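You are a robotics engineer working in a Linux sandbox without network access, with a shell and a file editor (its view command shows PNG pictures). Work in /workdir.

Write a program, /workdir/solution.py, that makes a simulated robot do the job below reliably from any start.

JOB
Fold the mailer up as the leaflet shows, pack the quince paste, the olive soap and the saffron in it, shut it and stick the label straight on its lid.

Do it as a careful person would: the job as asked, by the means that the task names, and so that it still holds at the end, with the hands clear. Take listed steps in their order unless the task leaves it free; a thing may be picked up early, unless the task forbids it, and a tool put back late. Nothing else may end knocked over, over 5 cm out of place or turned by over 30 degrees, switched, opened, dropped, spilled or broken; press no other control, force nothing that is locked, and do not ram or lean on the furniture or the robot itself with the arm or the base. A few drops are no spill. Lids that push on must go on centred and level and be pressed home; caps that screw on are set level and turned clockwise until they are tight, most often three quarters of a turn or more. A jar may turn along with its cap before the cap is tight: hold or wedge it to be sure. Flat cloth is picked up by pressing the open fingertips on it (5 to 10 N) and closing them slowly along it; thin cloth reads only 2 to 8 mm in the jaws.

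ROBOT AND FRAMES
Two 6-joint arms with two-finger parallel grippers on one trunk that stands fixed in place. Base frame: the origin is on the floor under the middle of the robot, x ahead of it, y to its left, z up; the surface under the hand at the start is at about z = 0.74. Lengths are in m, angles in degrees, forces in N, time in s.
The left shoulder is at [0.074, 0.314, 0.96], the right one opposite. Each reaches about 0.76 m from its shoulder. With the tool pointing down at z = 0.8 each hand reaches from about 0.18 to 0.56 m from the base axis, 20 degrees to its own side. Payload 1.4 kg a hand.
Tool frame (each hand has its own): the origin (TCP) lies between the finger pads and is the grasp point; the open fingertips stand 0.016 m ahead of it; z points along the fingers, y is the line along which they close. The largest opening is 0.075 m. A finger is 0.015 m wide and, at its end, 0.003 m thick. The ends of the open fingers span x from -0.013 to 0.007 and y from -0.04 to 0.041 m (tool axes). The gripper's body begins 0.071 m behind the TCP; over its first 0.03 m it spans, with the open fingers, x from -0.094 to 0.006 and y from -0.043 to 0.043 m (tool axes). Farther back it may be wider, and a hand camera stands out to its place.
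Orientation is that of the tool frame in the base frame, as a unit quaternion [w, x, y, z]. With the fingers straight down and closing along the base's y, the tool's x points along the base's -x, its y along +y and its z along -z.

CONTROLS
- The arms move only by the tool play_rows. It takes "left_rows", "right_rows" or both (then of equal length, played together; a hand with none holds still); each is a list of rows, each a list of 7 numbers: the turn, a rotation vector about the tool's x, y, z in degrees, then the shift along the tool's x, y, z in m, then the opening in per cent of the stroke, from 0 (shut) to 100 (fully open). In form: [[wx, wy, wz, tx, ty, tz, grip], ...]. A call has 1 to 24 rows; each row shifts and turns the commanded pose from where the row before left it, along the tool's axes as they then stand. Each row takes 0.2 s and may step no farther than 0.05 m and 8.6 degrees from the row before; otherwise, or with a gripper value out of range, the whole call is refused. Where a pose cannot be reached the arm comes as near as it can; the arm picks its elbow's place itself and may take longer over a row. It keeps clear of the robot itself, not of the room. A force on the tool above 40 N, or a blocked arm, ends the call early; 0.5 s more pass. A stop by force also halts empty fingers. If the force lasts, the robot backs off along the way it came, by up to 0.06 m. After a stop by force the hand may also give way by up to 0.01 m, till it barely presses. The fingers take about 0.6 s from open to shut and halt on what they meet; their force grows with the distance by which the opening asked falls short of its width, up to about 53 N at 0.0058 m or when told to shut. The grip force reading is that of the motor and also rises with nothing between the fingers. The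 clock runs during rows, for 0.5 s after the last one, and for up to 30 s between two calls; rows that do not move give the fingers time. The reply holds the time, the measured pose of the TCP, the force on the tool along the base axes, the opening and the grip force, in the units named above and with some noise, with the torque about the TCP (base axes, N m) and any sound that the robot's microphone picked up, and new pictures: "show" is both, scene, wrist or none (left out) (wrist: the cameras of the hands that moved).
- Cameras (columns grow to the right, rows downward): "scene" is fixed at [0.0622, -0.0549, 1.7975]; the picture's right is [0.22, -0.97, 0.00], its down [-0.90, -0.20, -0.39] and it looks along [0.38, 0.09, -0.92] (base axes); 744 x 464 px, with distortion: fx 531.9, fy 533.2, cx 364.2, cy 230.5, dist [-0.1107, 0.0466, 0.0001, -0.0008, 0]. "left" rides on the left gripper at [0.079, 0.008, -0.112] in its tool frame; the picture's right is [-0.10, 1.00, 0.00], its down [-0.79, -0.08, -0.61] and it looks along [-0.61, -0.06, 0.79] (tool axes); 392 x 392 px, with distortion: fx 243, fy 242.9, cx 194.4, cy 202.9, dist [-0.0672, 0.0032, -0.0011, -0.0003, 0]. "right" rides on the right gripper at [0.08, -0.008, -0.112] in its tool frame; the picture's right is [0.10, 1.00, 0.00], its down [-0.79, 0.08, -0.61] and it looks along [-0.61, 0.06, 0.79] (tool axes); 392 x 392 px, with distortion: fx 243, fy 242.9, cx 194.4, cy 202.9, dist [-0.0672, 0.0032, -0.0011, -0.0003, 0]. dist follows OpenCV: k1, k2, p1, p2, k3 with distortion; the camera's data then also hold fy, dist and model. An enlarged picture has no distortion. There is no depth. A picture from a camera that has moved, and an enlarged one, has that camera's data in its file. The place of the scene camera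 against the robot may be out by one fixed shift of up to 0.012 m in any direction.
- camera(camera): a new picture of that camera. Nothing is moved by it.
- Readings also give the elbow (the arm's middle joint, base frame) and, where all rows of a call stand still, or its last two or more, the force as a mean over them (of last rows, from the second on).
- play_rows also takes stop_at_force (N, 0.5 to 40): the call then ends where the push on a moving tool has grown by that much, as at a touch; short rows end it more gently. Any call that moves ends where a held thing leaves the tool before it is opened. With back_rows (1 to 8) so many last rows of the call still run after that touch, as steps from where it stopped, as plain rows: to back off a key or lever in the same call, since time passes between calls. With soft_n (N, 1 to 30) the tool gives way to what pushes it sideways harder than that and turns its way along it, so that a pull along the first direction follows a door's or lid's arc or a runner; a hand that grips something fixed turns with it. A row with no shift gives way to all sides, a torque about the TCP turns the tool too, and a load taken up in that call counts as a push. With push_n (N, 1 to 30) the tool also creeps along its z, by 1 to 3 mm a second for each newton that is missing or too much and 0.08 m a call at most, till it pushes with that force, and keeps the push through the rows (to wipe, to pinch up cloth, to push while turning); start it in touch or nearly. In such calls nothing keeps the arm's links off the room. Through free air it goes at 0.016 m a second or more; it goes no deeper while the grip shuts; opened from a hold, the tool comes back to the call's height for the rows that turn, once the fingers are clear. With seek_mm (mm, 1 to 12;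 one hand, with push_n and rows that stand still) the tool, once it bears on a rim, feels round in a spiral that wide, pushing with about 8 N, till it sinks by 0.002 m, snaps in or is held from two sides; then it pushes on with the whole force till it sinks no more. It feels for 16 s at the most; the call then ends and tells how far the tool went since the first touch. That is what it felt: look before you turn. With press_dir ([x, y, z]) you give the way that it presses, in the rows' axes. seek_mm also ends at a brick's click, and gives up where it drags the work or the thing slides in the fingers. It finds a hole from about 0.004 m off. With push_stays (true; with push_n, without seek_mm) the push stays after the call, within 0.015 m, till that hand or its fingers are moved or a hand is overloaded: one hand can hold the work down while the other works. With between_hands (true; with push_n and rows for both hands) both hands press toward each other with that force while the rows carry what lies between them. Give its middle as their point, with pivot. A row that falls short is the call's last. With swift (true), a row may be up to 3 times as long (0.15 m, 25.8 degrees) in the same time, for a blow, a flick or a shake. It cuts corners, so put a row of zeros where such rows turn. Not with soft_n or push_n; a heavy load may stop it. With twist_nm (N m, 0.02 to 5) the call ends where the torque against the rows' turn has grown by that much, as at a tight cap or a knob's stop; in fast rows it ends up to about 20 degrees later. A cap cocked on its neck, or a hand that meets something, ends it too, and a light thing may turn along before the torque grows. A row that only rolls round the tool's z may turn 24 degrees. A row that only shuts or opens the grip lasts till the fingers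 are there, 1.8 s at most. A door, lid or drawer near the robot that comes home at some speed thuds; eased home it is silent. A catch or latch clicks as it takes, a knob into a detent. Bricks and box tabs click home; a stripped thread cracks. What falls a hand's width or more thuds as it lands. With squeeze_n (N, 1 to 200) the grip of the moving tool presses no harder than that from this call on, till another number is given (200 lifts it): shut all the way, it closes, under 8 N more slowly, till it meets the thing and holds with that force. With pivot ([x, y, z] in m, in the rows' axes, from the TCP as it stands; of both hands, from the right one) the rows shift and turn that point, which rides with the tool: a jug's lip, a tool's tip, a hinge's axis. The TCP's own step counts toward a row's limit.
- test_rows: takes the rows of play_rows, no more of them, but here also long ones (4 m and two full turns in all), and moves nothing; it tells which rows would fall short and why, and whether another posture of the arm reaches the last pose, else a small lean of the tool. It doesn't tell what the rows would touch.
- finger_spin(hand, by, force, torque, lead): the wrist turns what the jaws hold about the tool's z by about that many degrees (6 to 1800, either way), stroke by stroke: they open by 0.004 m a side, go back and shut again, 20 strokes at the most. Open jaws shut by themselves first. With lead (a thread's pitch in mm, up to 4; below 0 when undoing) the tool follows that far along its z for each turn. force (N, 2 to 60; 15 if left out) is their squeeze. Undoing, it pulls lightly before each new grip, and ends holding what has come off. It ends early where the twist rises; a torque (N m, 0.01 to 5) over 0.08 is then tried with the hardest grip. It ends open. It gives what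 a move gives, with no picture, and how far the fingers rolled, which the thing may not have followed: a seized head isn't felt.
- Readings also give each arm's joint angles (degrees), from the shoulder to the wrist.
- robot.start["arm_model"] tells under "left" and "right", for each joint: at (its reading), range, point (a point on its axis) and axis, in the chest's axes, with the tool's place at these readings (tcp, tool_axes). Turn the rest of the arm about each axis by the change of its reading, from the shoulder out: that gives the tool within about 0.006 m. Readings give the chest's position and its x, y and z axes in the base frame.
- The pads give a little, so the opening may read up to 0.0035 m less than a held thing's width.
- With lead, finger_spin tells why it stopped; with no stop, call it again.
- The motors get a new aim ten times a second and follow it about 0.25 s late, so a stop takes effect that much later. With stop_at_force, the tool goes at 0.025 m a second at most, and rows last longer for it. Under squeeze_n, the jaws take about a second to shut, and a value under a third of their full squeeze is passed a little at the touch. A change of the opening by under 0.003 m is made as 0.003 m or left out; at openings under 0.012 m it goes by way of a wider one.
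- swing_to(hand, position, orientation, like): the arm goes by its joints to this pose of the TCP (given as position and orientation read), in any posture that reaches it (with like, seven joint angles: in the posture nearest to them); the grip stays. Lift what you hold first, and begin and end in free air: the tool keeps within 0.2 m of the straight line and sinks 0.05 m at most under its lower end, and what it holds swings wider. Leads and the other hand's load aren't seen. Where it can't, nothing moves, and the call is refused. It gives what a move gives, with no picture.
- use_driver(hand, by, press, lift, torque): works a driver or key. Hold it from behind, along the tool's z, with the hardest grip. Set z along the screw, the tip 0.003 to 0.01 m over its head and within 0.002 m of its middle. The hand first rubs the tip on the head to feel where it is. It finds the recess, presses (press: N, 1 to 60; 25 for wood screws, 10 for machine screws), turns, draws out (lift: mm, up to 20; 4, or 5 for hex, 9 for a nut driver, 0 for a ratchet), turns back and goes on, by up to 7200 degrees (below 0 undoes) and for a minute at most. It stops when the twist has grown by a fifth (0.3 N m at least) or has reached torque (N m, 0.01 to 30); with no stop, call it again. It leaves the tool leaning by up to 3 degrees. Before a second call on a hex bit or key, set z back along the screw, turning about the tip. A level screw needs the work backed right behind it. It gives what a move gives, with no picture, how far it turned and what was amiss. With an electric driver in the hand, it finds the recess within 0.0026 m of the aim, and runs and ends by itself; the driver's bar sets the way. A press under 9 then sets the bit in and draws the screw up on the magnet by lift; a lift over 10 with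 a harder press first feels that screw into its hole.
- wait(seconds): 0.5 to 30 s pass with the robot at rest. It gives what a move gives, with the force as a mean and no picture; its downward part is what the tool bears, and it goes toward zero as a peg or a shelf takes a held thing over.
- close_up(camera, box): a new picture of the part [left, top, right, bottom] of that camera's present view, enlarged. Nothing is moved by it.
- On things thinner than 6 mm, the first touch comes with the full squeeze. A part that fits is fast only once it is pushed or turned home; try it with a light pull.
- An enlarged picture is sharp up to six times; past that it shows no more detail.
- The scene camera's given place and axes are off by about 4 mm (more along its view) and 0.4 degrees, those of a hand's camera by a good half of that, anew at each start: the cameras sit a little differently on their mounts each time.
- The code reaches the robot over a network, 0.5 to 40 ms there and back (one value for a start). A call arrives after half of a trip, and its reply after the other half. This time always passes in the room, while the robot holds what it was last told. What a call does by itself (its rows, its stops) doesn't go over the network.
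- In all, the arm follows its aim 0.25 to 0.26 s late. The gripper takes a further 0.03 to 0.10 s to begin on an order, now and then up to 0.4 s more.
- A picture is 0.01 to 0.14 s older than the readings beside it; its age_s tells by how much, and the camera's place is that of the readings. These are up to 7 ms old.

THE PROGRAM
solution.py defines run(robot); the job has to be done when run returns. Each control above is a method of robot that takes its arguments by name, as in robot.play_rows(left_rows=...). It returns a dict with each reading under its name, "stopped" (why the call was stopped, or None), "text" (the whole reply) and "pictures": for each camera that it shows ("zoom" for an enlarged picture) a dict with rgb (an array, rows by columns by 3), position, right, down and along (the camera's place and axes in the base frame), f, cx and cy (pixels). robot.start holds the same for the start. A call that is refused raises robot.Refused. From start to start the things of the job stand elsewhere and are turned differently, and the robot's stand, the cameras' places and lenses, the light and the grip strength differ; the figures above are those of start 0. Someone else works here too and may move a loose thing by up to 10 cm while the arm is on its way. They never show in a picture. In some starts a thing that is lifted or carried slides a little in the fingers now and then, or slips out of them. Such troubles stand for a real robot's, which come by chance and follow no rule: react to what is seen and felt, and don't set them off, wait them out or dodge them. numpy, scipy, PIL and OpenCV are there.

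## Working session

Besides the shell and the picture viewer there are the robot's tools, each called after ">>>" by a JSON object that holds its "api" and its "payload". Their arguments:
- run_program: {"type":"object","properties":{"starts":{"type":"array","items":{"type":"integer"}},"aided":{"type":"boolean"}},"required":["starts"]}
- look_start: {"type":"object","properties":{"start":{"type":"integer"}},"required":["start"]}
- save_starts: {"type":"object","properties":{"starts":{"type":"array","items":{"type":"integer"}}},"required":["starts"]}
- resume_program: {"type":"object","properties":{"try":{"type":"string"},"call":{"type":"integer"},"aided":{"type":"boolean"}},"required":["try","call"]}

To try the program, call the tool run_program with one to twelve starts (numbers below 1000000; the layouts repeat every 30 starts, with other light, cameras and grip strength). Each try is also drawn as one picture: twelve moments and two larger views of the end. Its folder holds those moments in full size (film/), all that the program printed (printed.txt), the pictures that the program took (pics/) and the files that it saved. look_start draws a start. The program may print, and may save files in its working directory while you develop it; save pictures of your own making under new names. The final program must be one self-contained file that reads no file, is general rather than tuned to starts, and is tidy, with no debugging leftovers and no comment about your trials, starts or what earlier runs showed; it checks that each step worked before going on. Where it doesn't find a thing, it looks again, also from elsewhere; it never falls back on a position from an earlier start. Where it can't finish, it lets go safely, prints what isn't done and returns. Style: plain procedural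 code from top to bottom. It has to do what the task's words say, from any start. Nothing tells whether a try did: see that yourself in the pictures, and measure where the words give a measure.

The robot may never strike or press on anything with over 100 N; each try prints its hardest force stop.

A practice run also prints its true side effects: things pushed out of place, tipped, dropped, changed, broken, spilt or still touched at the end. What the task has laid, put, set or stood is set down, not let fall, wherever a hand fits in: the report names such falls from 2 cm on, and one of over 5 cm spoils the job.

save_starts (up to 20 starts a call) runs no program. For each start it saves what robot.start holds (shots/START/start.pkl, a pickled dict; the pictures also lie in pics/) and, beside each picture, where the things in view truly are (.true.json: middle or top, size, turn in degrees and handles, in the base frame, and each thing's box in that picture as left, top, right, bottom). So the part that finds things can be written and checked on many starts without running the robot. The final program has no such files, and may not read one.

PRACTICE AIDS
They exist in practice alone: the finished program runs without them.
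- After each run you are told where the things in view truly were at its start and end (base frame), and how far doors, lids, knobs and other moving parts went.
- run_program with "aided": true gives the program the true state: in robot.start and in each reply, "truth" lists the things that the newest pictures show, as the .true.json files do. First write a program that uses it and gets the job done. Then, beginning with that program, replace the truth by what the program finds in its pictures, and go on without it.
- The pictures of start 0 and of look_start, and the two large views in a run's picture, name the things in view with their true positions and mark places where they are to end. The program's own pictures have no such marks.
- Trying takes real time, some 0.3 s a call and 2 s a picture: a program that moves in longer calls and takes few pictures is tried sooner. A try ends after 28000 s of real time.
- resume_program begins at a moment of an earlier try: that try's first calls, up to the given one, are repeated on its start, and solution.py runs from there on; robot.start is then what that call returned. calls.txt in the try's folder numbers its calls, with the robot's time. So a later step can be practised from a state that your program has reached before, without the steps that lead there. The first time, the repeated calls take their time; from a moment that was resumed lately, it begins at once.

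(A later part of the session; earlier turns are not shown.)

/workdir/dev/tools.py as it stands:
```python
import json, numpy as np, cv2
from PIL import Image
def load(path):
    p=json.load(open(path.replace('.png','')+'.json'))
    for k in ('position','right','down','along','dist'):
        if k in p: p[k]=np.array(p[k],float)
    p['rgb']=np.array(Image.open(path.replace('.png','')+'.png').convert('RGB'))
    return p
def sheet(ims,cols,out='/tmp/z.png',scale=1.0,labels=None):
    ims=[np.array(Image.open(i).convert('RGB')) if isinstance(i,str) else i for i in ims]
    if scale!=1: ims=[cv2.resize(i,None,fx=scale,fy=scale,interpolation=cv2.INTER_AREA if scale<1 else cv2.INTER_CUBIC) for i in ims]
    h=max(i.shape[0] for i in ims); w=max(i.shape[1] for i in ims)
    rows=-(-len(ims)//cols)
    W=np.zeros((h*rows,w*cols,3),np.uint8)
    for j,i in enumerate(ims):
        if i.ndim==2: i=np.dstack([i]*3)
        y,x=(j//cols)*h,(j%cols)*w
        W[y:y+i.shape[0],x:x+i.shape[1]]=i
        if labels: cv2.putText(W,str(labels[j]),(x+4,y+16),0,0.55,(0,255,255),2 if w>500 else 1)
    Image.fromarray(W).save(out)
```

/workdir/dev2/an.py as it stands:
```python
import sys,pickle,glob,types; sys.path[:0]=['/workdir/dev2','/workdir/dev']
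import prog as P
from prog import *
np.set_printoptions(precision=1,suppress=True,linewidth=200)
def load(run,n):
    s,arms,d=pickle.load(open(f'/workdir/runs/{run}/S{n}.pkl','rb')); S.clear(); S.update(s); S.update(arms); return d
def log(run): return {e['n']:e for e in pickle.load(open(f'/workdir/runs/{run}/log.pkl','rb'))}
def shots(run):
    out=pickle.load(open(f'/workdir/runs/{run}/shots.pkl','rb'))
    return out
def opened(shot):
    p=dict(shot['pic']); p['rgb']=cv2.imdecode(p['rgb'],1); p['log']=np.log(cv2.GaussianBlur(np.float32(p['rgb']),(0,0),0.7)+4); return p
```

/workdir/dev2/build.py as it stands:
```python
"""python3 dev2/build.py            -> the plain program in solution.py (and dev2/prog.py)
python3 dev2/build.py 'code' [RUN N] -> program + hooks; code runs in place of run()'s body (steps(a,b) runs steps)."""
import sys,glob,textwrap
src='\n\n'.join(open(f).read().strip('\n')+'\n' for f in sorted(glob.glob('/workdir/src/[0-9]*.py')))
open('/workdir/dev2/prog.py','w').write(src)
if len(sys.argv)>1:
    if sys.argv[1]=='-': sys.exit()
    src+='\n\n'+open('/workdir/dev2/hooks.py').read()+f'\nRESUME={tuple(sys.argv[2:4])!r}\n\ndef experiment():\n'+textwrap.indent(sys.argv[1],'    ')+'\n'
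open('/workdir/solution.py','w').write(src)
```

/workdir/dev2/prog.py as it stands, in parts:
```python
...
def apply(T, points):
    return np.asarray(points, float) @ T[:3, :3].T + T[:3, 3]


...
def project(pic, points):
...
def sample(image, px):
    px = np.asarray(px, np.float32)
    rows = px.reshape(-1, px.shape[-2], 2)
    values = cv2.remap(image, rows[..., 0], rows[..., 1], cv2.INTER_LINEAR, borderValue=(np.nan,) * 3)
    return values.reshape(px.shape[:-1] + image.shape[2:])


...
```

```bash
cd /workdir; python3 dev2/build.py '
global MOST_GIVE
MOST_GIVE=0.3
survey()
for spot,pointing in (((0.39,0.125),[0.4,0.55,-0.75]),((0.39,0.125),[0.15,0.25,-0.9]),((0.36,-0.2),[0.5,0.2,-0.75]),((0.36,-0.2),[0.0,0.0,-0.75]),((0.36,-0.2),[0.0,0.6,-0.75])):
  for n in (24,5):
    T=resting(frame(tool_axes(pointing,-X),[*spot,TABLE+0.002]))
    fly("right",raised(T,0.05),gap=0.0); go("right",[raised(T,0.01),T,(raised(T,-0.002),-2*UP)],hold=1)
    q=S["right"]["aim"]; g1=apart(chain("right",q-torques("right",q,-UP)/STIFFNESS)[0],chain("right",q)[0])[0]
    rows=[];cmds=[]
    for g in np.linspace(0.02,0.15,n):
        rows.append(next_row("right",q,-UP*g/g1,0.0)); cmds.append((g,S["right"]["command"],S["right"]["sent"]))
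    P0=read_pose("right"); q0=read_joints("right")
    r=call("play_rows",right_rows=rows)
    k=int(re.search(r"row (\d+)",r["stopped"]).group(1))-1 if r["stopped"] else n-1
    say(spot,pointing,n,"row",k,"give",round(cmds[k][0],3),"N",round(cmds[k][0]/g1,1),"d,rot",np.array(apart(cmds[k][1],P0))*[1000,1],"lag",cmds[k][2]-q0,(r["stopped"] or "")[30:70])
    start_afresh("right"); go("right",raised(pose("right"),0.05),step=0.02)
'
```

```text
(no output)
```

>>> {"api": "run_program", "payload": {"starts": [0]}}

```text
start 0: the program ran to its end; ended at 82 s after 46 calls; force stops 1, the hardest at 53 N; side effects: none; picture: runs/077_start0/film.png
truly, at the start (base frame, m): mailer middle [0.369, 0.075, 0.741], turned -60.0 degrees; quince paste middle [0.47, 0.502, 0.749], turned 112.0 degrees; mailer inside top [0.372, 0.077, 0.743], turned -60.0 degrees; olive soap middle [0.623, 0.391, 0.749], turned -141.0 degrees; saffron middle [0.456, -0.208, 0.748], turned 3.0 degrees; label middle [0.535, -0.246, 0.815], turned -104.0 degrees; mailer left inner wall middle [0.271, 0.246, 0.741], turned to 0.0 degrees (shut 90.0, open 0.0); label feeder middle [0.575, -0.255, 0.777], turned -104.0 degrees; mailer left wall top middle [0.288, 0.215, 0.741], turned to 0.0 degrees (shut 90.0, open 0.0); mailer left lid wing middle [0.465, 0.252, 0.741], turned to 0.0 degrees (shut 90.0, open 0.0); mailer left back ear middle [0.386, 0.216, 0.741], turned to 0.0 degrees (shut 90.0, open 0.0); mailer right front ear middle [0.351, -0.066, 0.741], turned to -0.0 degrees (shut 90.0, open 0.0); mailer left outer wall middle [0.306, 0.184, 0.741], turned to -0.0 degrees (shut 90.0, open 0.0); mailer right inner wall middle [0.467, -0.096, 0.741], turned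 to 0.0 degrees (shut 90.0, open 0.0)
truly, at the end (base frame, m): mailer middle [0.371, 0.079, 0.742], turned -60.0 degrees; quince paste middle [0.47, 0.502, 0.749], turned 112.0 degrees; mailer inside top [0.375, 0.081, 0.743], turned -60.0 degrees; olive soap middle [0.623, 0.391, 0.749], turned -141.0 degrees; saffron middle [0.456, -0.208, 0.748], turned 3.0 degrees; label middle [0.535, -0.246, 0.815], turned -104.0 degrees; mailer right front ear middle [0.353, -0.062, 0.742], turned to 0.0 degrees (shut 90.0, open 0.0); mailer right inner wall middle [0.468, -0.093, 0.742], turned to -0.0 degrees (shut 90.0, open 0.0); mailer right wall top middle [0.451, -0.062, 0.742], turned to -0.0 degrees (shut 90.0, open 0.0); mailer right outer wall middle [0.433, -0.031, 0.742], turned to 0.0 degrees (shut 90.0, open 0.0); mailer front wall middle [0.296, 0.037, 0.742], turned to 0.0 degrees (shut 90.0, open 0.0); label feeder middle [0.575, -0.255, 0.777], turned -104.0 degrees; mailer right back ear middle [0.501, 0.022, 0.742], turned to 0.0 degrees (shut 90.0, open 0.0); mailer left inner wall middle [0.274, 0.251, 0.742], turned to -0.0 degrees (shut 90.0, open 0.0); mailer left wall top middle [0.291, 0.22, 0.742], turned to -0.0 degrees (shut 90.0, open 0.0); mailer left front ear middle [0.241, 0.136, 0.742], turned to 0.0 degrees (shut 90.0, open 0.0)
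truly, parts that move: mailer left inner wall turns from 90 (shut) to 0 (open) degrees: 0 at the start, 0 to 0 on the way, -0 at the end; mailer left wall top turns from 90 (shut) to 0 (open) degrees: 0 at the start, 0 to 0 on the way, -0 at the end; mailer left lid wing turns from 90 (shut) to 0 (open) degrees: 0 at the start, 0 to 0 on the way, 0 at the end; mailer left back ear turns from 90 (shut) to 0 (open) degrees: 0 at the start, 0 to 0 on the way, 0 at the end; mailer right front ear turns from 90 (shut) to 0 (open) degrees: -0 at the start, -0 to -0 on the way, 0 at the end; mailer left outer wall turns from 90 (shut) to 0 (open) degrees: -0 at the start, -0 to -0 on the way, 0 at the end; mailer right inner wall turns from 90 (shut) to 0 (open) degrees: 0 at the start, 0 to 0 on the way, -0 at the end; mailer left front ear turns from 90 (shut) to 0 (open) degrees: -0 at the start, -0 to -0 on the way, 0 at the end
```

```bash
cd /workdir; grep -v '!!' runs/077_start0/log.txt | cut -c1-220
```

```text
.sight(left) @3-12 16s 3 views miss[1.4 1.3 0.8] err[-0.4 -1.3  1.2  0.7  0.8 -0.5] [5. 0. 1.]
.sight(right) @12-21 33s 3 views miss[0.8 1.  1.3] err[ 0.9 -1.5  0.7 -2.2  3.7 -1.4] [-8. 13.  0.]
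(0.39, 0.125) [0.4, 0.55, -0.75] 24 row 23 give 0.15 N 17.1 d,rot [167.3  28.1] lag [-0.3  7.5  3.9 14.6  4.6 -2.8] : the arm was blocked (hand on something
(0.39, 0.125) [0.4, 0.55, -0.75] 5 row 4 give 0.15 N 17.1 d,rot [165.9  27.2] lag [ 0.   7.7  4.3 13.1  3.7 -1.8]  the arm was blocked (hand on something 
(0.39, 0.125) [0.15, 0.25, -0.9] 24 row 23 give 0.15 N 25.3 d,rot [160.6  23.3] lag [ 0.  10.   6.6  3.7  5.8 -1.6] : the arm was blocked (hand on something
(0.39, 0.125) [0.15, 0.25, -0.9] 5 row 4 give 0.15 N 25.3 d,rot [159.8  23.4] lag [-0.4 10.5  5.8  4.3  5.5 -1.3]  the arm was blocked (hand on something 
(0.36, -0.2) [0.5, 0.2, -0.75] 24 row 23 give 0.15 N 28.7 d,rot [156.1  31.1] lag [ 0.5  8.2  4.2 16.5  3.1 -0.1] 
TROUBLE stopped in row 6 (right hand): the force on the tool passed its limit at 53 N (the readings are from after the stop); the commanded pose is now the measured one ['go:411', 'drive:402']
== end @46 82s real 104s cpu 4s MNone tNone mine- 
```

```bash
cd /workdir; python3 dev2/build.py '
global MOST_GIVE
MOST_GIVE=0.3
survey()
for spot,pointing in (((0.39,0.125),[0.4,0.55,-0.75]),((0.39,0.125),[0.15,0.25,-0.9]),((0.39,0.125),[0.0,0.0,-0.9]),((0.39,0.125),[-0.3,0.4,-0.75]),((0.36,-0.2),[0.5,0.2,-0.75]),((0.36,-0.2),[0.0,0.0,-0.75]),((0.36,-0.2),[0.0,0.6,-0.75]),((0.5,-0.1),[0.5,0.2,-0.75])):
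    T=resting(frame(tool_axes(pointing,-X),[*spot,TABLE+0.002]))
    fly("right",raised(T,0.12),gap=0.0); go("right",[raised(T,0.01),T,(raised(T,-0.002),-2*UP)],hold=1)
    q=S["right"]["aim"]; g1=apart(chain("right",q-torques("right",q,-UP)/STIFFNESS)[0],chain("right",q)[0])[0]
    for g in (0.03,0.06,0.07,0.08,0.09,0.1,0.11,0.12,0.13,0.14,0.15,0.17):
        P0=read_pose("right"); q0=read_joints("right"); F=S["reply"]["right_ft_force"]; t0=S["reply"]["time_s"]
        r=call("play_rows",right_rows=[next_row("right",q,-UP*g/g1,0.0)])
        if r["stopped"] or "out of reach" in r["text"] or g/g1>30: break
    C=S["right"]["command"]
    say(spot,pointing,"give",g,"N",round(g/g1,1),"F",F,"d",(C[:3,3]-P0[:3,3])*1000,"d,rot",np.array(apart(C,P0))*[1000,1],"lag",S["right"]["sent"]-q0,round(r["time_s"]-t0,2),(r["stopped"] or "")[30:70])
    if r["stopped"]: start_afresh("right")
    else: go("right",(aimed("right"),NO_FORCE))
    go("right",raised(pose("right"),0.12),step=0.02)
'
```

```text
(no output)
```

>>> {"api": "run_program", "payload": {"starts": [0], "aided": true}}

```text
start 0: the program ran to its end; ended at 65 s after 46 calls; force stops 0; side effects: none; picture: runs/078_start0/film.png
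truly, at the start (base frame, m): mailer middle [0.369, 0.075, 0.741], turned -60.0 degrees; quince paste middle [0.47, 0.502, 0.749], turned 112.0 degrees; mailer inside top [0.372, 0.077, 0.743], turned -60.0 degrees; olive soap middle [0.623, 0.391, 0.749], turned -141.0 degrees; saffron middle [0.456, -0.208, 0.748], turned 3.0 degrees; label middle [0.535, -0.246, 0.815], turned -104.0 degrees; mailer left inner wall middle [0.271, 0.246, 0.741], turned to 0.0 degrees (shut 90.0, open 0.0); label feeder middle [0.575, -0.255, 0.777], turned -104.0 degrees; mailer left wall top middle [0.288, 0.215, 0.741], turned to 0.0 degrees (shut 90.0, open 0.0); mailer left lid wing middle [0.465, 0.252, 0.741], turned to 0.0 degrees (shut 90.0, open 0.0); mailer left back ear middle [0.386, 0.216, 0.741], turned to 0.0 degrees (shut 90.0, open 0.0); mailer right front ear middle [0.351, -0.066, 0.741], turned to -0.0 degrees (shut 90.0, open 0.0); mailer left outer wall middle [0.306, 0.184, 0.741], turned to -0.0 degrees (shut 90.0, open 0.0); mailer right inner wall middle [0.467, -0.096, 0.741], turned to 0.0 degrees (shut 90.0, open 0.0)
truly, at the end (base frame, m): mailer middle [0.369, 0.076, 0.741], turned -60.0 degrees; quince paste middle [0.47, 0.502, 0.749], turned 112.0 degrees; mailer inside top [0.372, 0.078, 0.743], turned -60.0 degrees; olive soap middle [0.623, 0.391, 0.749], turned -141.0 degrees; saffron middle [0.456, -0.208, 0.748], turned 3.0 degrees; label middle [0.535, -0.246, 0.815], turned -104.0 degrees; mailer back wall middle [0.444, 0.119, 0.741], turned to -0.0 degrees (shut 90.0, open 0.0); mailer left back ear middle [0.386, 0.217, 0.742], turned to 0.0 degrees (shut 90.0, open 0.0); mailer left outer wall middle [0.306, 0.185, 0.742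], turned to 0.0 degrees (shut 90.0, open 0.0); mailer front wall middle [0.294, 0.033, 0.742], turned to 0.0 degrees (shut 90.0, open 0.0); mailer lid middle [0.518, 0.161, 0.742], turned to 0.0 degrees (shut 90.0, open 0.0); mailer right back ear middle [0.499, 0.019, 0.742], turned to 0.0 degrees (shut 90.0, open 0.0); mailer left wall top middle [0.289, 0.216, 0.742], turned to -0.0 degrees (shut 90.0, open 0.0); mailer right outer wall middle [0.431, -0.034, 0.742], turned to 0.0 degrees (shut 90.0, open 0.0); mailer left front ear middle [0.238, 0.132, 0.742], turned to 0.0 degrees (shut 90.0, open 0.0); mailer left lid wing middle [0.465, 0.253, 0.742], turned to 0.0 degrees (shut 90.0, open 0.0)
truly, parts that move: mailer left inner wall turns from 90 (shut) to 0 (open) degrees: 0 at the start, 0 to 0 on the way, 0 at the end; mailer left wall top turns from 90 (shut) to 0 (open) degrees: 0 at the start, 0 to 0 on the way, -0 at the end; mailer left lid wing turns from 90 (shut) to 0 (open) degrees: 0 at the start, 0 to 0 on the way, 0 at the end; mailer left back ear turns from 90 (shut) to 0 (open) degrees: 0 at the start, 0 to 0 on the way, 0 at the end; mailer right front ear turns from 90 (shut) to 0 (open) degrees: -0 at the start, -0 to -0 on the way, -0 at the end; mailer left outer wall turns from 90 (shut) to 0 (open) degrees: -0 at the start, -0 to -0 on the way, 0 at the end; mailer right inner wall turns from 90 (shut) to 0 (open) degrees: 0 at the start, 0 to 0 on the way, 0 at the end; mailer left front ear turns from 90 (shut) to 0 (open) degrees: -0 at the start, -0 to -0 on the way, 0 at the end
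```

```bash
cd /workdir; grep -v '!!' runs/078_start0/log.txt | cut -c1-260
```

```text
.sight(left) @3-12 16s 3 views miss[1.7 2.1 1.1] err[-0.5 -1.2  0.9  1.   0.7 -0.7] [ 5. -0.  0.]
.sight(right) @12-21 32s 3 views miss[0.8 0.8 1.1] err[ 1.  -1.6  0.7 -2.1  3.7 -1.3] [-7. 13. -0.]
(0.39, 0.125) [0.4, 0.55, -0.75] give 0.1 N 11.4 F [-1.2, -2.3, 14.1] d [-53.3 -64.4 -77.6] d,rot [114.1  18.8] lag [-0.3  5.   2.4  9.3  2.4 -1.8] 1.2  the arm was blocked (hand on something 
(0.39, 0.125) [0.15, 0.25, -0.9] give 0.14 N 23.6 F [-2.4, -0.9, 27.2] d [-57.9 -80.  -96. ] d,rot [137.7  20.2] lag [-0.2  9.   4.7  4.   4.7 -1.2] 1.2  the arm was blocked (hand on something 
TROUBLE the right hand can't reach ['fly:419', 'by_joints:364']
== end @46 64s real 77s cpu 3s M(366,81,-60.1) t0 mine[0.9,-0.5,-0.0] 
```

```bash
cd /workdir; grep -v "find(" runs/076_start10/log.txt | cut -c1-170; grep -E "stand_back|roll_side|latch" runs/076_start10/calls_log.txt | sed -E 's/(LBE|LFE|tu)-?[0-9]+ ?//g; s/mine\[[^]]*\]//' | head -14 | cut -c1-230; grep -h break_crease runs/076_start{0,6,19,28,32}/log.txt | cut -c1-130
```

```text
== 0 survey @0 0s real 0s cpu 1s
.sight(left) @3-12 18s 3 views miss[1.1 1.4 1.1] err[ 0.4 -1.8  0.8 -4.5 -0.5  3.5] [-2.  3.  2.]
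.sight(right) @12-21 36s 3 views miss[0.6 0.5 0.5] err[-0.2 -2.6  1.7 -1.3  0.  -0.9] [13.  3. -4.]
== 1 clear_table @21 36s real 49s cpu 4s
== 2 lay_out @29 36s real 57s cpu 5s
.drag((410,100,0.0)) @32-37 56s M(436,104,8.8) t0 mine[95.1,6.2,4.0] 
.drag((410,100,0.0)) @39-44 73s M(414,102,6.8) t0 mine[22.8,-0.6,2.3] 
.drag((410,100,0.0)) @46-51 89s M(414,102,6.8) t0 mine[1.1,-0.5,0.2] 
.drag((410,100,0.0)) @53-58 105s M(414,102,5.8) t0 mine[1.1,-0.5,1.2] 
.drag((410,100,0.0)) @60-65 122s M(414,102,5.8) t0 mine[0.6,-0.6,0.5] 
.drag((410,100,0.0)) @67-72 138s M(414,102,5.8) t0 mine[0.5,-0.6,0.4] 
.drag((410,100,0.0)) @74-79 154s M(414,102,5.8) t0 mine[0.5,-0.6,0.4] 
.drag((410,100,0.0)) @81-86 171s M(413,102,4.8) t0 mine[1.5,-0.7,1.1] 
.drag((410,100,0.0)) @88-93 187s M(413,102,4.8) t0 mine[1.3,-0.8,0.8] 
.drag((410,100,0.0)) @95-100 203s M(413,102,4.8) t0 mine[1.4,-0.8,0.7] 
.drag((410,100,0.0)) @102-107 219s M(413,102,4.8) t0 mine[1.3,-0.7,0.4] 
.drag((410,100,0.0)) @109-114 235s M(414,102,4.8) t0 mine[0.3,-0.6,0.3] 
.sight(left) @116-125 249s 6 views miss[1.7 1.7 1.1 1.6 0.8 1.2] err[ 0.2 -0.9  1.  -5.5 -0.7  3.3] [-4.  3.  7.]
.sight(right) @125-134 265s 6 views miss[0.6 1.4 0.7 1.4 0.7 0.8] err[-0.1 -1.7  1.4 -1.9  0.1 -0.8] [12.  1. -0.]
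== 3 lift_flaps @134 265s real 375s cpu 18s
.break_crease(front,-0.045,0.0643) @134-142 287s M(414,100,4.8) t0 mine[0.8,1.5,0.2] fr24
.break_crease(tuck,0.0,0.0589) @146-154 304s M(414,100,4.8) t0 mine[0.0,0.0,-0.0] fr24 tu25
== 4 fold_back_wall @157 304s real 431s cpu 19s
.raise_back() @157-165 329s M(415,94,2.8) t0 mine[-0.7,6.0,2.0] ba49 fr24 tu25
.crease_back() @165-176 353s M(417,87,0.8) t0 mine[-2.8,12.1,4.0] ba92 fr23 LBE-37 li-14 RBE-37 tu20
== 5 fold_front_wall @179 353s real 509s cpu 20s
.push_front_wall() @179-191 382s M(417,87,0.8) t0 mine[-0.0,0.0,-0.0] ba92 fr86 LBE-37 LFE-22 li-14 RBE-37 RFE-22 tu20
== 6 fold_right_side @194 382s real 552s cpu 20s
.pinch(left,0.045,0.35) @194-197 386s M(417,86,0.8) t0 mine[0.0,1.0,-0.0] ba91 fr85 LBE-37 LFE-22 li-14 RBE-37 RFE-22 tu20
.carry((420,150,-98.0)) @197-199 393s M(425,148,-98.2) t0 mine[-0.0,-0.5,0.8] ba88 fr86 LBE-37 LFE-22 li-14 RBE-37 RFE-22 tu20
..pinch(left) @206-209 406s M(431,147,-97.2) t0 mine[0.2,-2.0,0.0] ba87 fr85 LBE-37 LFE-22 li-14 RBE-37 RFE-22 tu20
..carry((420,150,-98.0)) @209-210 409s M(420,150,-98.2) t0 mine[2.8,-1.0,0.4] ba87 fr86 LBE-37 LFE-22 li-14 RBE-37 RFE-22 tu20
.hand_over(left,(420,150,-98.0)) @199-210 409s M(420,150,-98.2) t0 mine[2.8,-1.0,0.4] ba87 fr86 LBE-37 LFE-22 li-14 RBE-37 RFE-22 tu20
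.push_ear(right,back) @213-221 428s M(420,150,-98.2) t0 mine[2.7,-0.3,0.4] ba80 fr86 LBE-37 LFE-22 li-14 RBE91 RFE-22 tu20
.push_ear(right,front) @224-232 446s M(420,150,-98.2) t0 mine[2.8,-1.1,0.4] ba80 fr86 LBE-37 LFE-22 li-14 RBE91 RFE88 tu20
.stand_back_wall_up(right) @234-237 453s M(420,150,-98.2) t0 mine[0.0,0.0,0.0] ba92 fr86 LBE-37 LFE-22 li-11 RBE91 RFE88 tu20
.roll_side(right) @237-244 470s M(423,154,-96.2) t0 mine[1.1,-0.7,-0.6] ba91 fr87 LBE-37 LFE-22 li-11 RBE91 RFE89 RI74 RO88 RT74 tu20
.latch_side(right) @244-260 TROUBLE the right side's tabs don't click M(423,153,-96.2) t0 mine[0.1,-0.8,-0.6] ba90 fr87 LBE-37 LFE-22 li-12 RBE89 RFE88 RI65 RO51 RT41 tu2
TROUBLE the right side's tabs don't click ['fold_right_side:1419', 'fold_side:1407', 'latch_side:1401']
== end @263 504s real 842s cpu 22s M(423,153,-96.2) t0 mine[0.1,-0.8,-0.6] ba90 fr87 LBE-37 LFE-22 li-12 RBE89 RFE88 RI65 RO51 RT41 tu20
235 448s stand_back_wall_up:1346 |r p[163,133,118] e[1,0,1] F[3,-7,1] g0 |M(420,150,-98.2) t0  ba80 fr86 li-14 RBE91 RFE88 
236 451s stand_back_wall_up:1347 |r p[129,50,128] e[2,9,5] F[-1,6,2] g0 |M(420,150,-98.2) t3  ba92 fr90 li-14 RBE91 RFE88 RW9 
237 453s stand_back_wall_up:1348 |r p[162,90,142] e[0,2,2] F[-3,5,-2] g0 |M(420,150,-98.2) t0  ba92 fr86 li-11 RBE91 RFE88 
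238 455s roll_side:1370 |r p[240,-19,49] e[0,3,3] F[-1,3,0] g0 |M(420,150,-98.2) t0  ba92 fr86 li-11 RBE91 RFE88 
239 456s roll_side:1371 |l p[-62,-53,46] e[5,3,1] F[4,-2,8] g2 |M(423,154,-98.2) t12  ba92 fr86 LO8 LT2 li-11 RBE91 RFE88 
240 457s roll_side:1372 |r p[202,-12,40] e[4,3,-2] F[6,-3,3] g0 |M(425,158,-98.2) t11  ba92 fr86 LO8 LT2 li-11 RBE91 RFE88 
241 460s roll_side:1373 |l p[-57,-56,33] e[-2,0,-3] F[-8,1,14] g2 |r p[187,-6,59] e[0,2,4] F[4,-1,-1] g0 |M(423,157,-97.2) t0  ba92 fr87 li-11 RBE91 RFE88 RI11 RO24 RT12 
242 463s roll_side:1377 |l p[-54,-56,34] e[1,1,-2] F[-4,3,8] g2 |r p[86,-7,112] e[-3,1,4] F[1,0,1] g0 |M(424,157,-96.2) t0  ba92 fr86 li-11 RBE91 RFE89 RI6 RO87 RT7 
243 466s roll_side:1379 |l p[-52,-58,34] e[3,-1,-2] F[-6,0,15] g2 |r p[71,-5,83] e[-6,-1,3] F[6,-3,1] g58 |M(423,154,-96.2) t0  ba92 fr87 li-11 RBE91 RFE90 RI14 RO90 RT36 
244 470s roll_side:1381 |r p[75,-4,31] e[-4,4,4] F[3,-1,2] g34 |M(423,154,-96.2) t0  ba91 fr87 li-11 RBE91 RFE89 RI74 RO88 RT74 
245 471s latch_side:1391 |l p[-52,-58,34] e[3,-1,-2] F[0,0,15] g2 |r p[75,-4,22] e[-4,4,6] F[5,-1,1] g32 |M(423,154,-96.2) t0  ba91 fr87 li-11 RBE89 RFE89 RI80 RO88 RT77 
246 473s latch_side:1392 |r p[88,-2,19] e[-2,6,2] F[-4,2,-1] g9 |M(423,154,-96.2) t0  ba91 fr87 li-11 RBE90 RFE90 RI111 RO90 RT69 
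247 475s latch_side:1396 |r p[86,-5,33] e[-4,3,-1] F[-2,1,-2] g14 |M(423,154,-96.2) t0  ba91 fr87 li-11 RBE90 RFE90 RI107 RO90 RT67 
248 478s latch_side:1397 |r p[87,-5,24] e[-2,3,6] F[0,0,7] g9 |M(423,154,-96.2) t0  ba91 fr87 li-11 RBE90 RFE90 RI109 RO90 RT71 
.break_crease(front,-0.045,0.0643) @95-103 177s M(405,98,-4.1) t0 mine[0.0,2.0,0.3] fr24
.break_crease(tuck,0.0,0.0589) @107-115 194s M(405,99,-4.1) t0 mine[0.1,-1.0,0.0] fr24 tu24
.break_crease(front,-0.045,0.0643) @95-103 176s M(408,100,-3.2) t0 mine[0.1,1.5,0.3] fr24
.break_crease(tuck,0.0,0.0589) @107-115 193s M(408,102,-3.2) t0 mine[0.1,-2.0,0.0] fr24 tu24
.break_crease(front,-0.045,0.0643) @130-138 231s M(412,101,-2.9) t0 mine[-0.5,0.5,-0.0] fr24
.break_crease(tuck,0.0,0.0589) @142-150 249s M(413,101,-2.9) t0 mine[-1.0,-0.1,0.0] fr24 tu24
.break_crease(front,-0.045,0.0643) @112-120 200s M(410,101,-3.7) t0 mine[-0.5,-0.9,-0.2] fr24
.break_crease(tuck,0.0,0.0589) @124-132 217s M(411,103,-3.7) t0 mine[-0.9,-2.1,0.0] fr24 tu25
.break_crease(front,-0.045,0.0643) @153-161 270s M(415,103,-3.4) t0 mine[-1.1,-1.1,-0.6] fr23
.break_crease(tuck,0.0,0.0589) @165-173 288s M(417,104,-3.4) t0 mine[-1.9,-1.1,0.0] fr23 tu25
```

```bash
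cd /workdir; grep -E "latch" runs/076_start10/calls_log.txt | sed -E 's/(LBE|LFE|tu|li|RBE|RFE)-?[0-9]+ ?//g; s/mine\[[^]]*\]//' | tail -13 | cut -c1-230; grep -h -E "latch|click|HEARD|squeeze|slid|open|grip" runs/04[5-9]_start10/{log,printed}.txt runs/05[01]_start10/{log,printed}.txt 2>/dev/null | sed -E 's/(fear|bear|wing)[LR]:-?[0-9]* ?//g' | cut -c1-220 | head -40; grep -n "def side_wall" -A45 dev/ops.py | tail -24
```

```text
248 478s latch_side:1397 |r p[87,-5,24] e[-2,3,6] F[0,0,7] g9 |M(423,154,-96.2) t0  ba91 fr87 RI109 RO90 RT71 
249 480s latch_side:1398 |r p[87,-5,24] e[-2,3,7] F[0,-2,1] g9 |M(423,154,-96.2) t0  ba91 fr87 RI109 RO90 RT71 
250 482s latch_side:1396 |r p[86,-2,36] e[-3,6,2] F[-2,1,-2] g14 |M(423,154,-96.2) t0  ba91 fr87 RI107 RO90 RT66 
251 485s latch_side:1397 |r p[87,-3,24] e[-2,5,6] F[0,0,6] g9 |M(423,154,-96.2) t0  ba91 fr87 RI109 RO90 RT71 
252 486s latch_side:1398 |r p[87,-3,24] e[-2,5,7] F[2,-2,0] g9 |M(423,154,-96.2) t0  ba91 fr87 RI109 RO90 RT71 
253 488s latch_side:1396 |r p[86,-3,34] e[-4,5,0] F[-1,-1,-2] g15 |M(423,154,-96.2) t0  ba91 fr87 RI107 RO90 RT66 
254 492s latch_side:1397 |r p[88,-3,28] e[-2,5,10] F[3,-1,8] g9 |M(423,154,-96.2) t0  ba91 fr87 RI109 RO90 RT71 
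255 493s latch_side:1398 |r p[87,-3,28] e[-2,5,11] F[0,-1,0] g9 |M(423,154,-96.2) t0  ba91 fr87 RI109 RO90 RT71 
256 495s latch_side:1396 |r p[87,-2,37] e[-3,6,3] F[4,-2,-2] g12 |M(423,154,-96.2) t0  ba91 fr87 RI108 RO90 RT67 
257 498s latch_side:1397 |r p[88,-2,36] e[-2,6,18] F[-2,0,14] g9 |M(423,153,-96.2) t0  ba91 fr87 RI110 RO90 RT70 
258 499s latch_side:1398 |r p[88,-2,36] e[-2,6,19] F[2,-2,2] g9 |M(423,153,-96.2) t0  ba91 fr87 RI110 RO90 RT70 
259 502s latch_side:1399 |r p[92,-6,91] e[3,2,1] F[1,0,-2] g24 |M(423,153,-96.2) t0  ba91 fr87 RI65 RO51 RT41 
260 504s latch_side:1400 |r p[242,-69,152] e[2,1,2] F[-3,3,1] g24 |M(423,153,-96.2) t0  ba90 fr87 RI65 RO51 RT41 
180 open |r p[90, -6, 16] e[1, 2, -4] F[0, -1, -2] |M [409, 153, 742] -97 t0 back:91 front:85 innerR:107 outerR:90 topR:72
call 188 HEARD heard: click, click
['stopped', 'text', 'time_s', 'left_position', 'left_orientation', 'left_ft_force', 'left_mean force', 'left_ft_torque', 'left_opening', 'left_grasp_force', 'left_joint angles', 'left_elbow', 'right_position', 'right_ori
229 opened |l p[-73, -6, 81] e[4, -2, 1] F[-7, 4, 4] |r p[45, -57, 36] e[0, 0, 0] F[3, 0, 14] |M [403, 102, 744] -88 t3 front:88 innerL:14 innerR:100 outerL:90 outerR:90 topL:40 topR:80
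236 squeezed |l p[-85, -5, 19] e[5, 3, 2] F[1, 0, -2] |r p[47, -53, 36] e[2, 2, 0] F[-1, -1, 14] |M [404, 102, 743] -88 t2 front:88 innerL:74 innerR:100 outerL:89 outerR:90 topL:90 topR:80
240 open |l p[-82, -3, 19] e[7, 5, 3] F[-1, -2, -1] |M [403, 102, 746] -88 t5 front:90 innerL:72 innerR:100 outerL:89 outerR:90 topL:87 topR:80
236 squeezed |l p[-90, -4, 18] e[0, 4, 1] F[2, 2, -3] |r p[47, -53, 36] e[3, 2, 0] F[-1, -1, 15] |M [404, 101, 742] -89 t1 back:91 front:86 innerL:111 innerR:100 outerL:90 outerR:90 topL:69 topR:80
240 open |l p[-91, -2, 18] e[-1, 6, 2] F[0, 1, -3] |M [404, 101, 743] -89 t1 back:91 front:87 innerL:107 innerR:100 outerL:90 outerR:90 topL:70 topR:80
236 squeezed |l p[-90, -4, 18] e[0, 4, 1] F[2, 2, -3] |r p[47, -53, 36] e[3, 2, 0] F[-1, -1, 15] |M [404, 101, 742] -89 t1 back:91 front:86 innerL:111 innerR:100 outerL:90 outerR:90 topL:69 topR:80
242 open |l p[-90, -4, 20] e[-1, 4, 4] F[-1, -1, 0] |M [400, 105, 742] -87 t1 back:91 front:87 innerL:109 innerR:100 outerL:90 outerR:90 topL:69 topR:80
236 squeezed |l p[-89, -3, 18] e[0, 5, 1] F[1, 2, -3] |r p[47, -53, 36] e[3, 2, 0] F[-1, -1, 15] |M [404, 101, 742] -89 t1 back:91 front:86 innerL:111 innerR:100 outerL:90 outerR:90 topL:69 topR:80
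238 regrip |l p[-89, -6, 35] e[0, 2, 1] F[0, 0, 0] |M [404, 101, 743] -89 t1 front:87 innerL:109 innerR:100 outerL:90 outerR:90 topL:69 topR:80
call 241 HEARD heard: click, click
241 regrip |l p[-90, -5, 36] e[0, 3, 2] F[0, -1, 0] |M [404, 101, 743] -89 t2 front:87 innerL:100 innerR:100 outerL:90 outerR:90 topL:80 topR:80
244 regrip |l p[-90, -5, 35] e[-1, 3, 1] F[0, 1, 0] |M [404, 101, 744] -89 t3 front:89 innerL:99 innerR:100 outerL:90 outerR:90 topL:81 topR:80
247 open |l p[-89, -1, 16] e[0, 7, 0] F[1, 2, -3] |M [404, 101, 744] -89 t3 back:90 front:89 innerL:98 innerR:100 outerL:90 outerR:90 topL:81 topR:80
236-    for keys,ang in ((((148,40),(160,35)),(90,55,17)),(((172,30),(185,24)),(90,80,17)),(((198,19),(210,14)),(90,90,30)),(((222,9),(235,5,3)),(90,90,55))):
237-        expect(names[0],**dict(zip(names,ang))); go(**{hand:[rolled(*k) for k in keys]},step=0.005); report('rolling',*HANDS)
238-    look_at(); checkpoint(); latch(hand)
239-def latch(hand):
240-    s=SIGN[hand]; n=hand[0].upper(); holder,loose,firm=S['held']; names=('outer'+n,'top'+n,'inner'+n); H=aimed(holder)
241-    def shut(x,z,F,gap): return S['M']@frame(leaning(s,0,-26,270),[s*x,-0.008,z]),-F*UP,gap
242-    expect(names[0],**dict(zip(names,(90,80,100)))); S['clicks']=0
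243-    go(**{hand:[shut(0.079,0.016,1,0.032)],holder:(H,-12*UP)},step=0.004,hold=1); report('low',*HANDS)
244-    r=go(**{hand:[shut(0.0895,0.017,-1,0.0)]},step=0.0025,hold=3,squeeze_n=200); report('squeezed',hand); print('  gap',r[hand+'_opening'])
245-    for attempt in range(3):
246-        if S['clicks'] or (S.get('dry') and attempt): break
247-        go(**{hand:[shut(0.0895,0.017,0,0.014),shut(0.0895,0.017,0,0.0141),shut(0.0895,0.034,0,0.014)]},hold=1)
248-        go(**{hand:[shut(0.0895,0.034,0,0.0)]*4+[shut(0.0895,0.034,4,0.0),shut(0.0895,0.018,5,0.0)]},step=0.003,hold=1,squeeze_n=4); report('down',hand)
249-        go(**{hand:shut(0.0895,0.017,0,0.0)},squeeze_n=200,hold=3); report('squeezed',hand)
250-    go(**{hand:[shut(0.0895,0.017,0,0.024)]*3+[shut(0.0895,0.09,0,0.024)]},step=0.025); expect(); report('out',hand)
251-def wing(hand,lean=50,high=0.176,deep=0.046,down=16,lid=-12):
252-    s=SIGN[hand]; name='wing'+hand[0].upper(); holder=OTHER[hand]; H=aimed(holder)
253-    F=panel_frames(I4,{'back':91,'lid':lid})['lid']
254-    def axes(phi):
255-        b=np.radians(np.interp(phi,[60,125],[50,lean])); return tool_axes([-s*np.sin(b),-np.cos(b),0],[s,0,0])
256-    def tip(phi,gap,force=0.0):
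257-        c,d=np.cos(np.radians(phi)),np.sin(np.radians(phi)); w=np.interp(phi,[20,50],[0.046,0.042])
258-        n=w*d+np.interp(phi,[0,20,50,90,140],[-0.005,0.004,0.002,0.001,0.004])
259-        return S['M']@F@frame(axes(phi),[s*(0.0865+w*c+0.0015*d),np.interp(phi,[40,80],[0.166,high]),n-gap/2]),F[:3,:3]@[-s*force*d,0,force*c],gap
```

```bash
cd /workdir; cat > /tmp/t.py <<'E'
import sys; sys.path.insert(0,'/workdir/dev2')
from an import *
from tools import sheet
ims=[]
for run in ('076_start10','076_start19'):
    sh=[s for s in shots(run) if s['fn'][-1]=='spot_blank' or (len(s['fn'])>1 and s['fn'][-2]=='spot_blank')]
    s=sh[-1]; p=opened(s); M=s['M']
    x,y=np.meshgrid(np.arange(0.05,0.25,0.0003),np.arange(0.07,-0.07,-0.0003))
    g=apply(M,np.stack([x,y,0*x+0.0015],-1)); im=sample(np.float32(p['rgb']),project(p,g)); im=np.uint8(np.clip((np.nan_to_num(im)-40)*1.6,0,255))
    for X_ in (0.0862,0.0932,0.227): cv2.line(im,(int((X_-0.05)/0.0003),0),(int((X_-0.05)/0.0003),25),(255,0,0),1)
    ims.append(im)
sheet(ims,2)
E
python3 /tmp/t.py
```

```text
Traceback (most recent call last):
  File "/tmp/t.py", line 6, in <module>
    sh=[s for s in shots(run) if s['fn'][-1]=='spot_blank' or (len(s['fn'])>1 and s['fn'][-2]=='spot_blank')]
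                                 ~~~~~~~^^^^
IndexError: list index out of range
```

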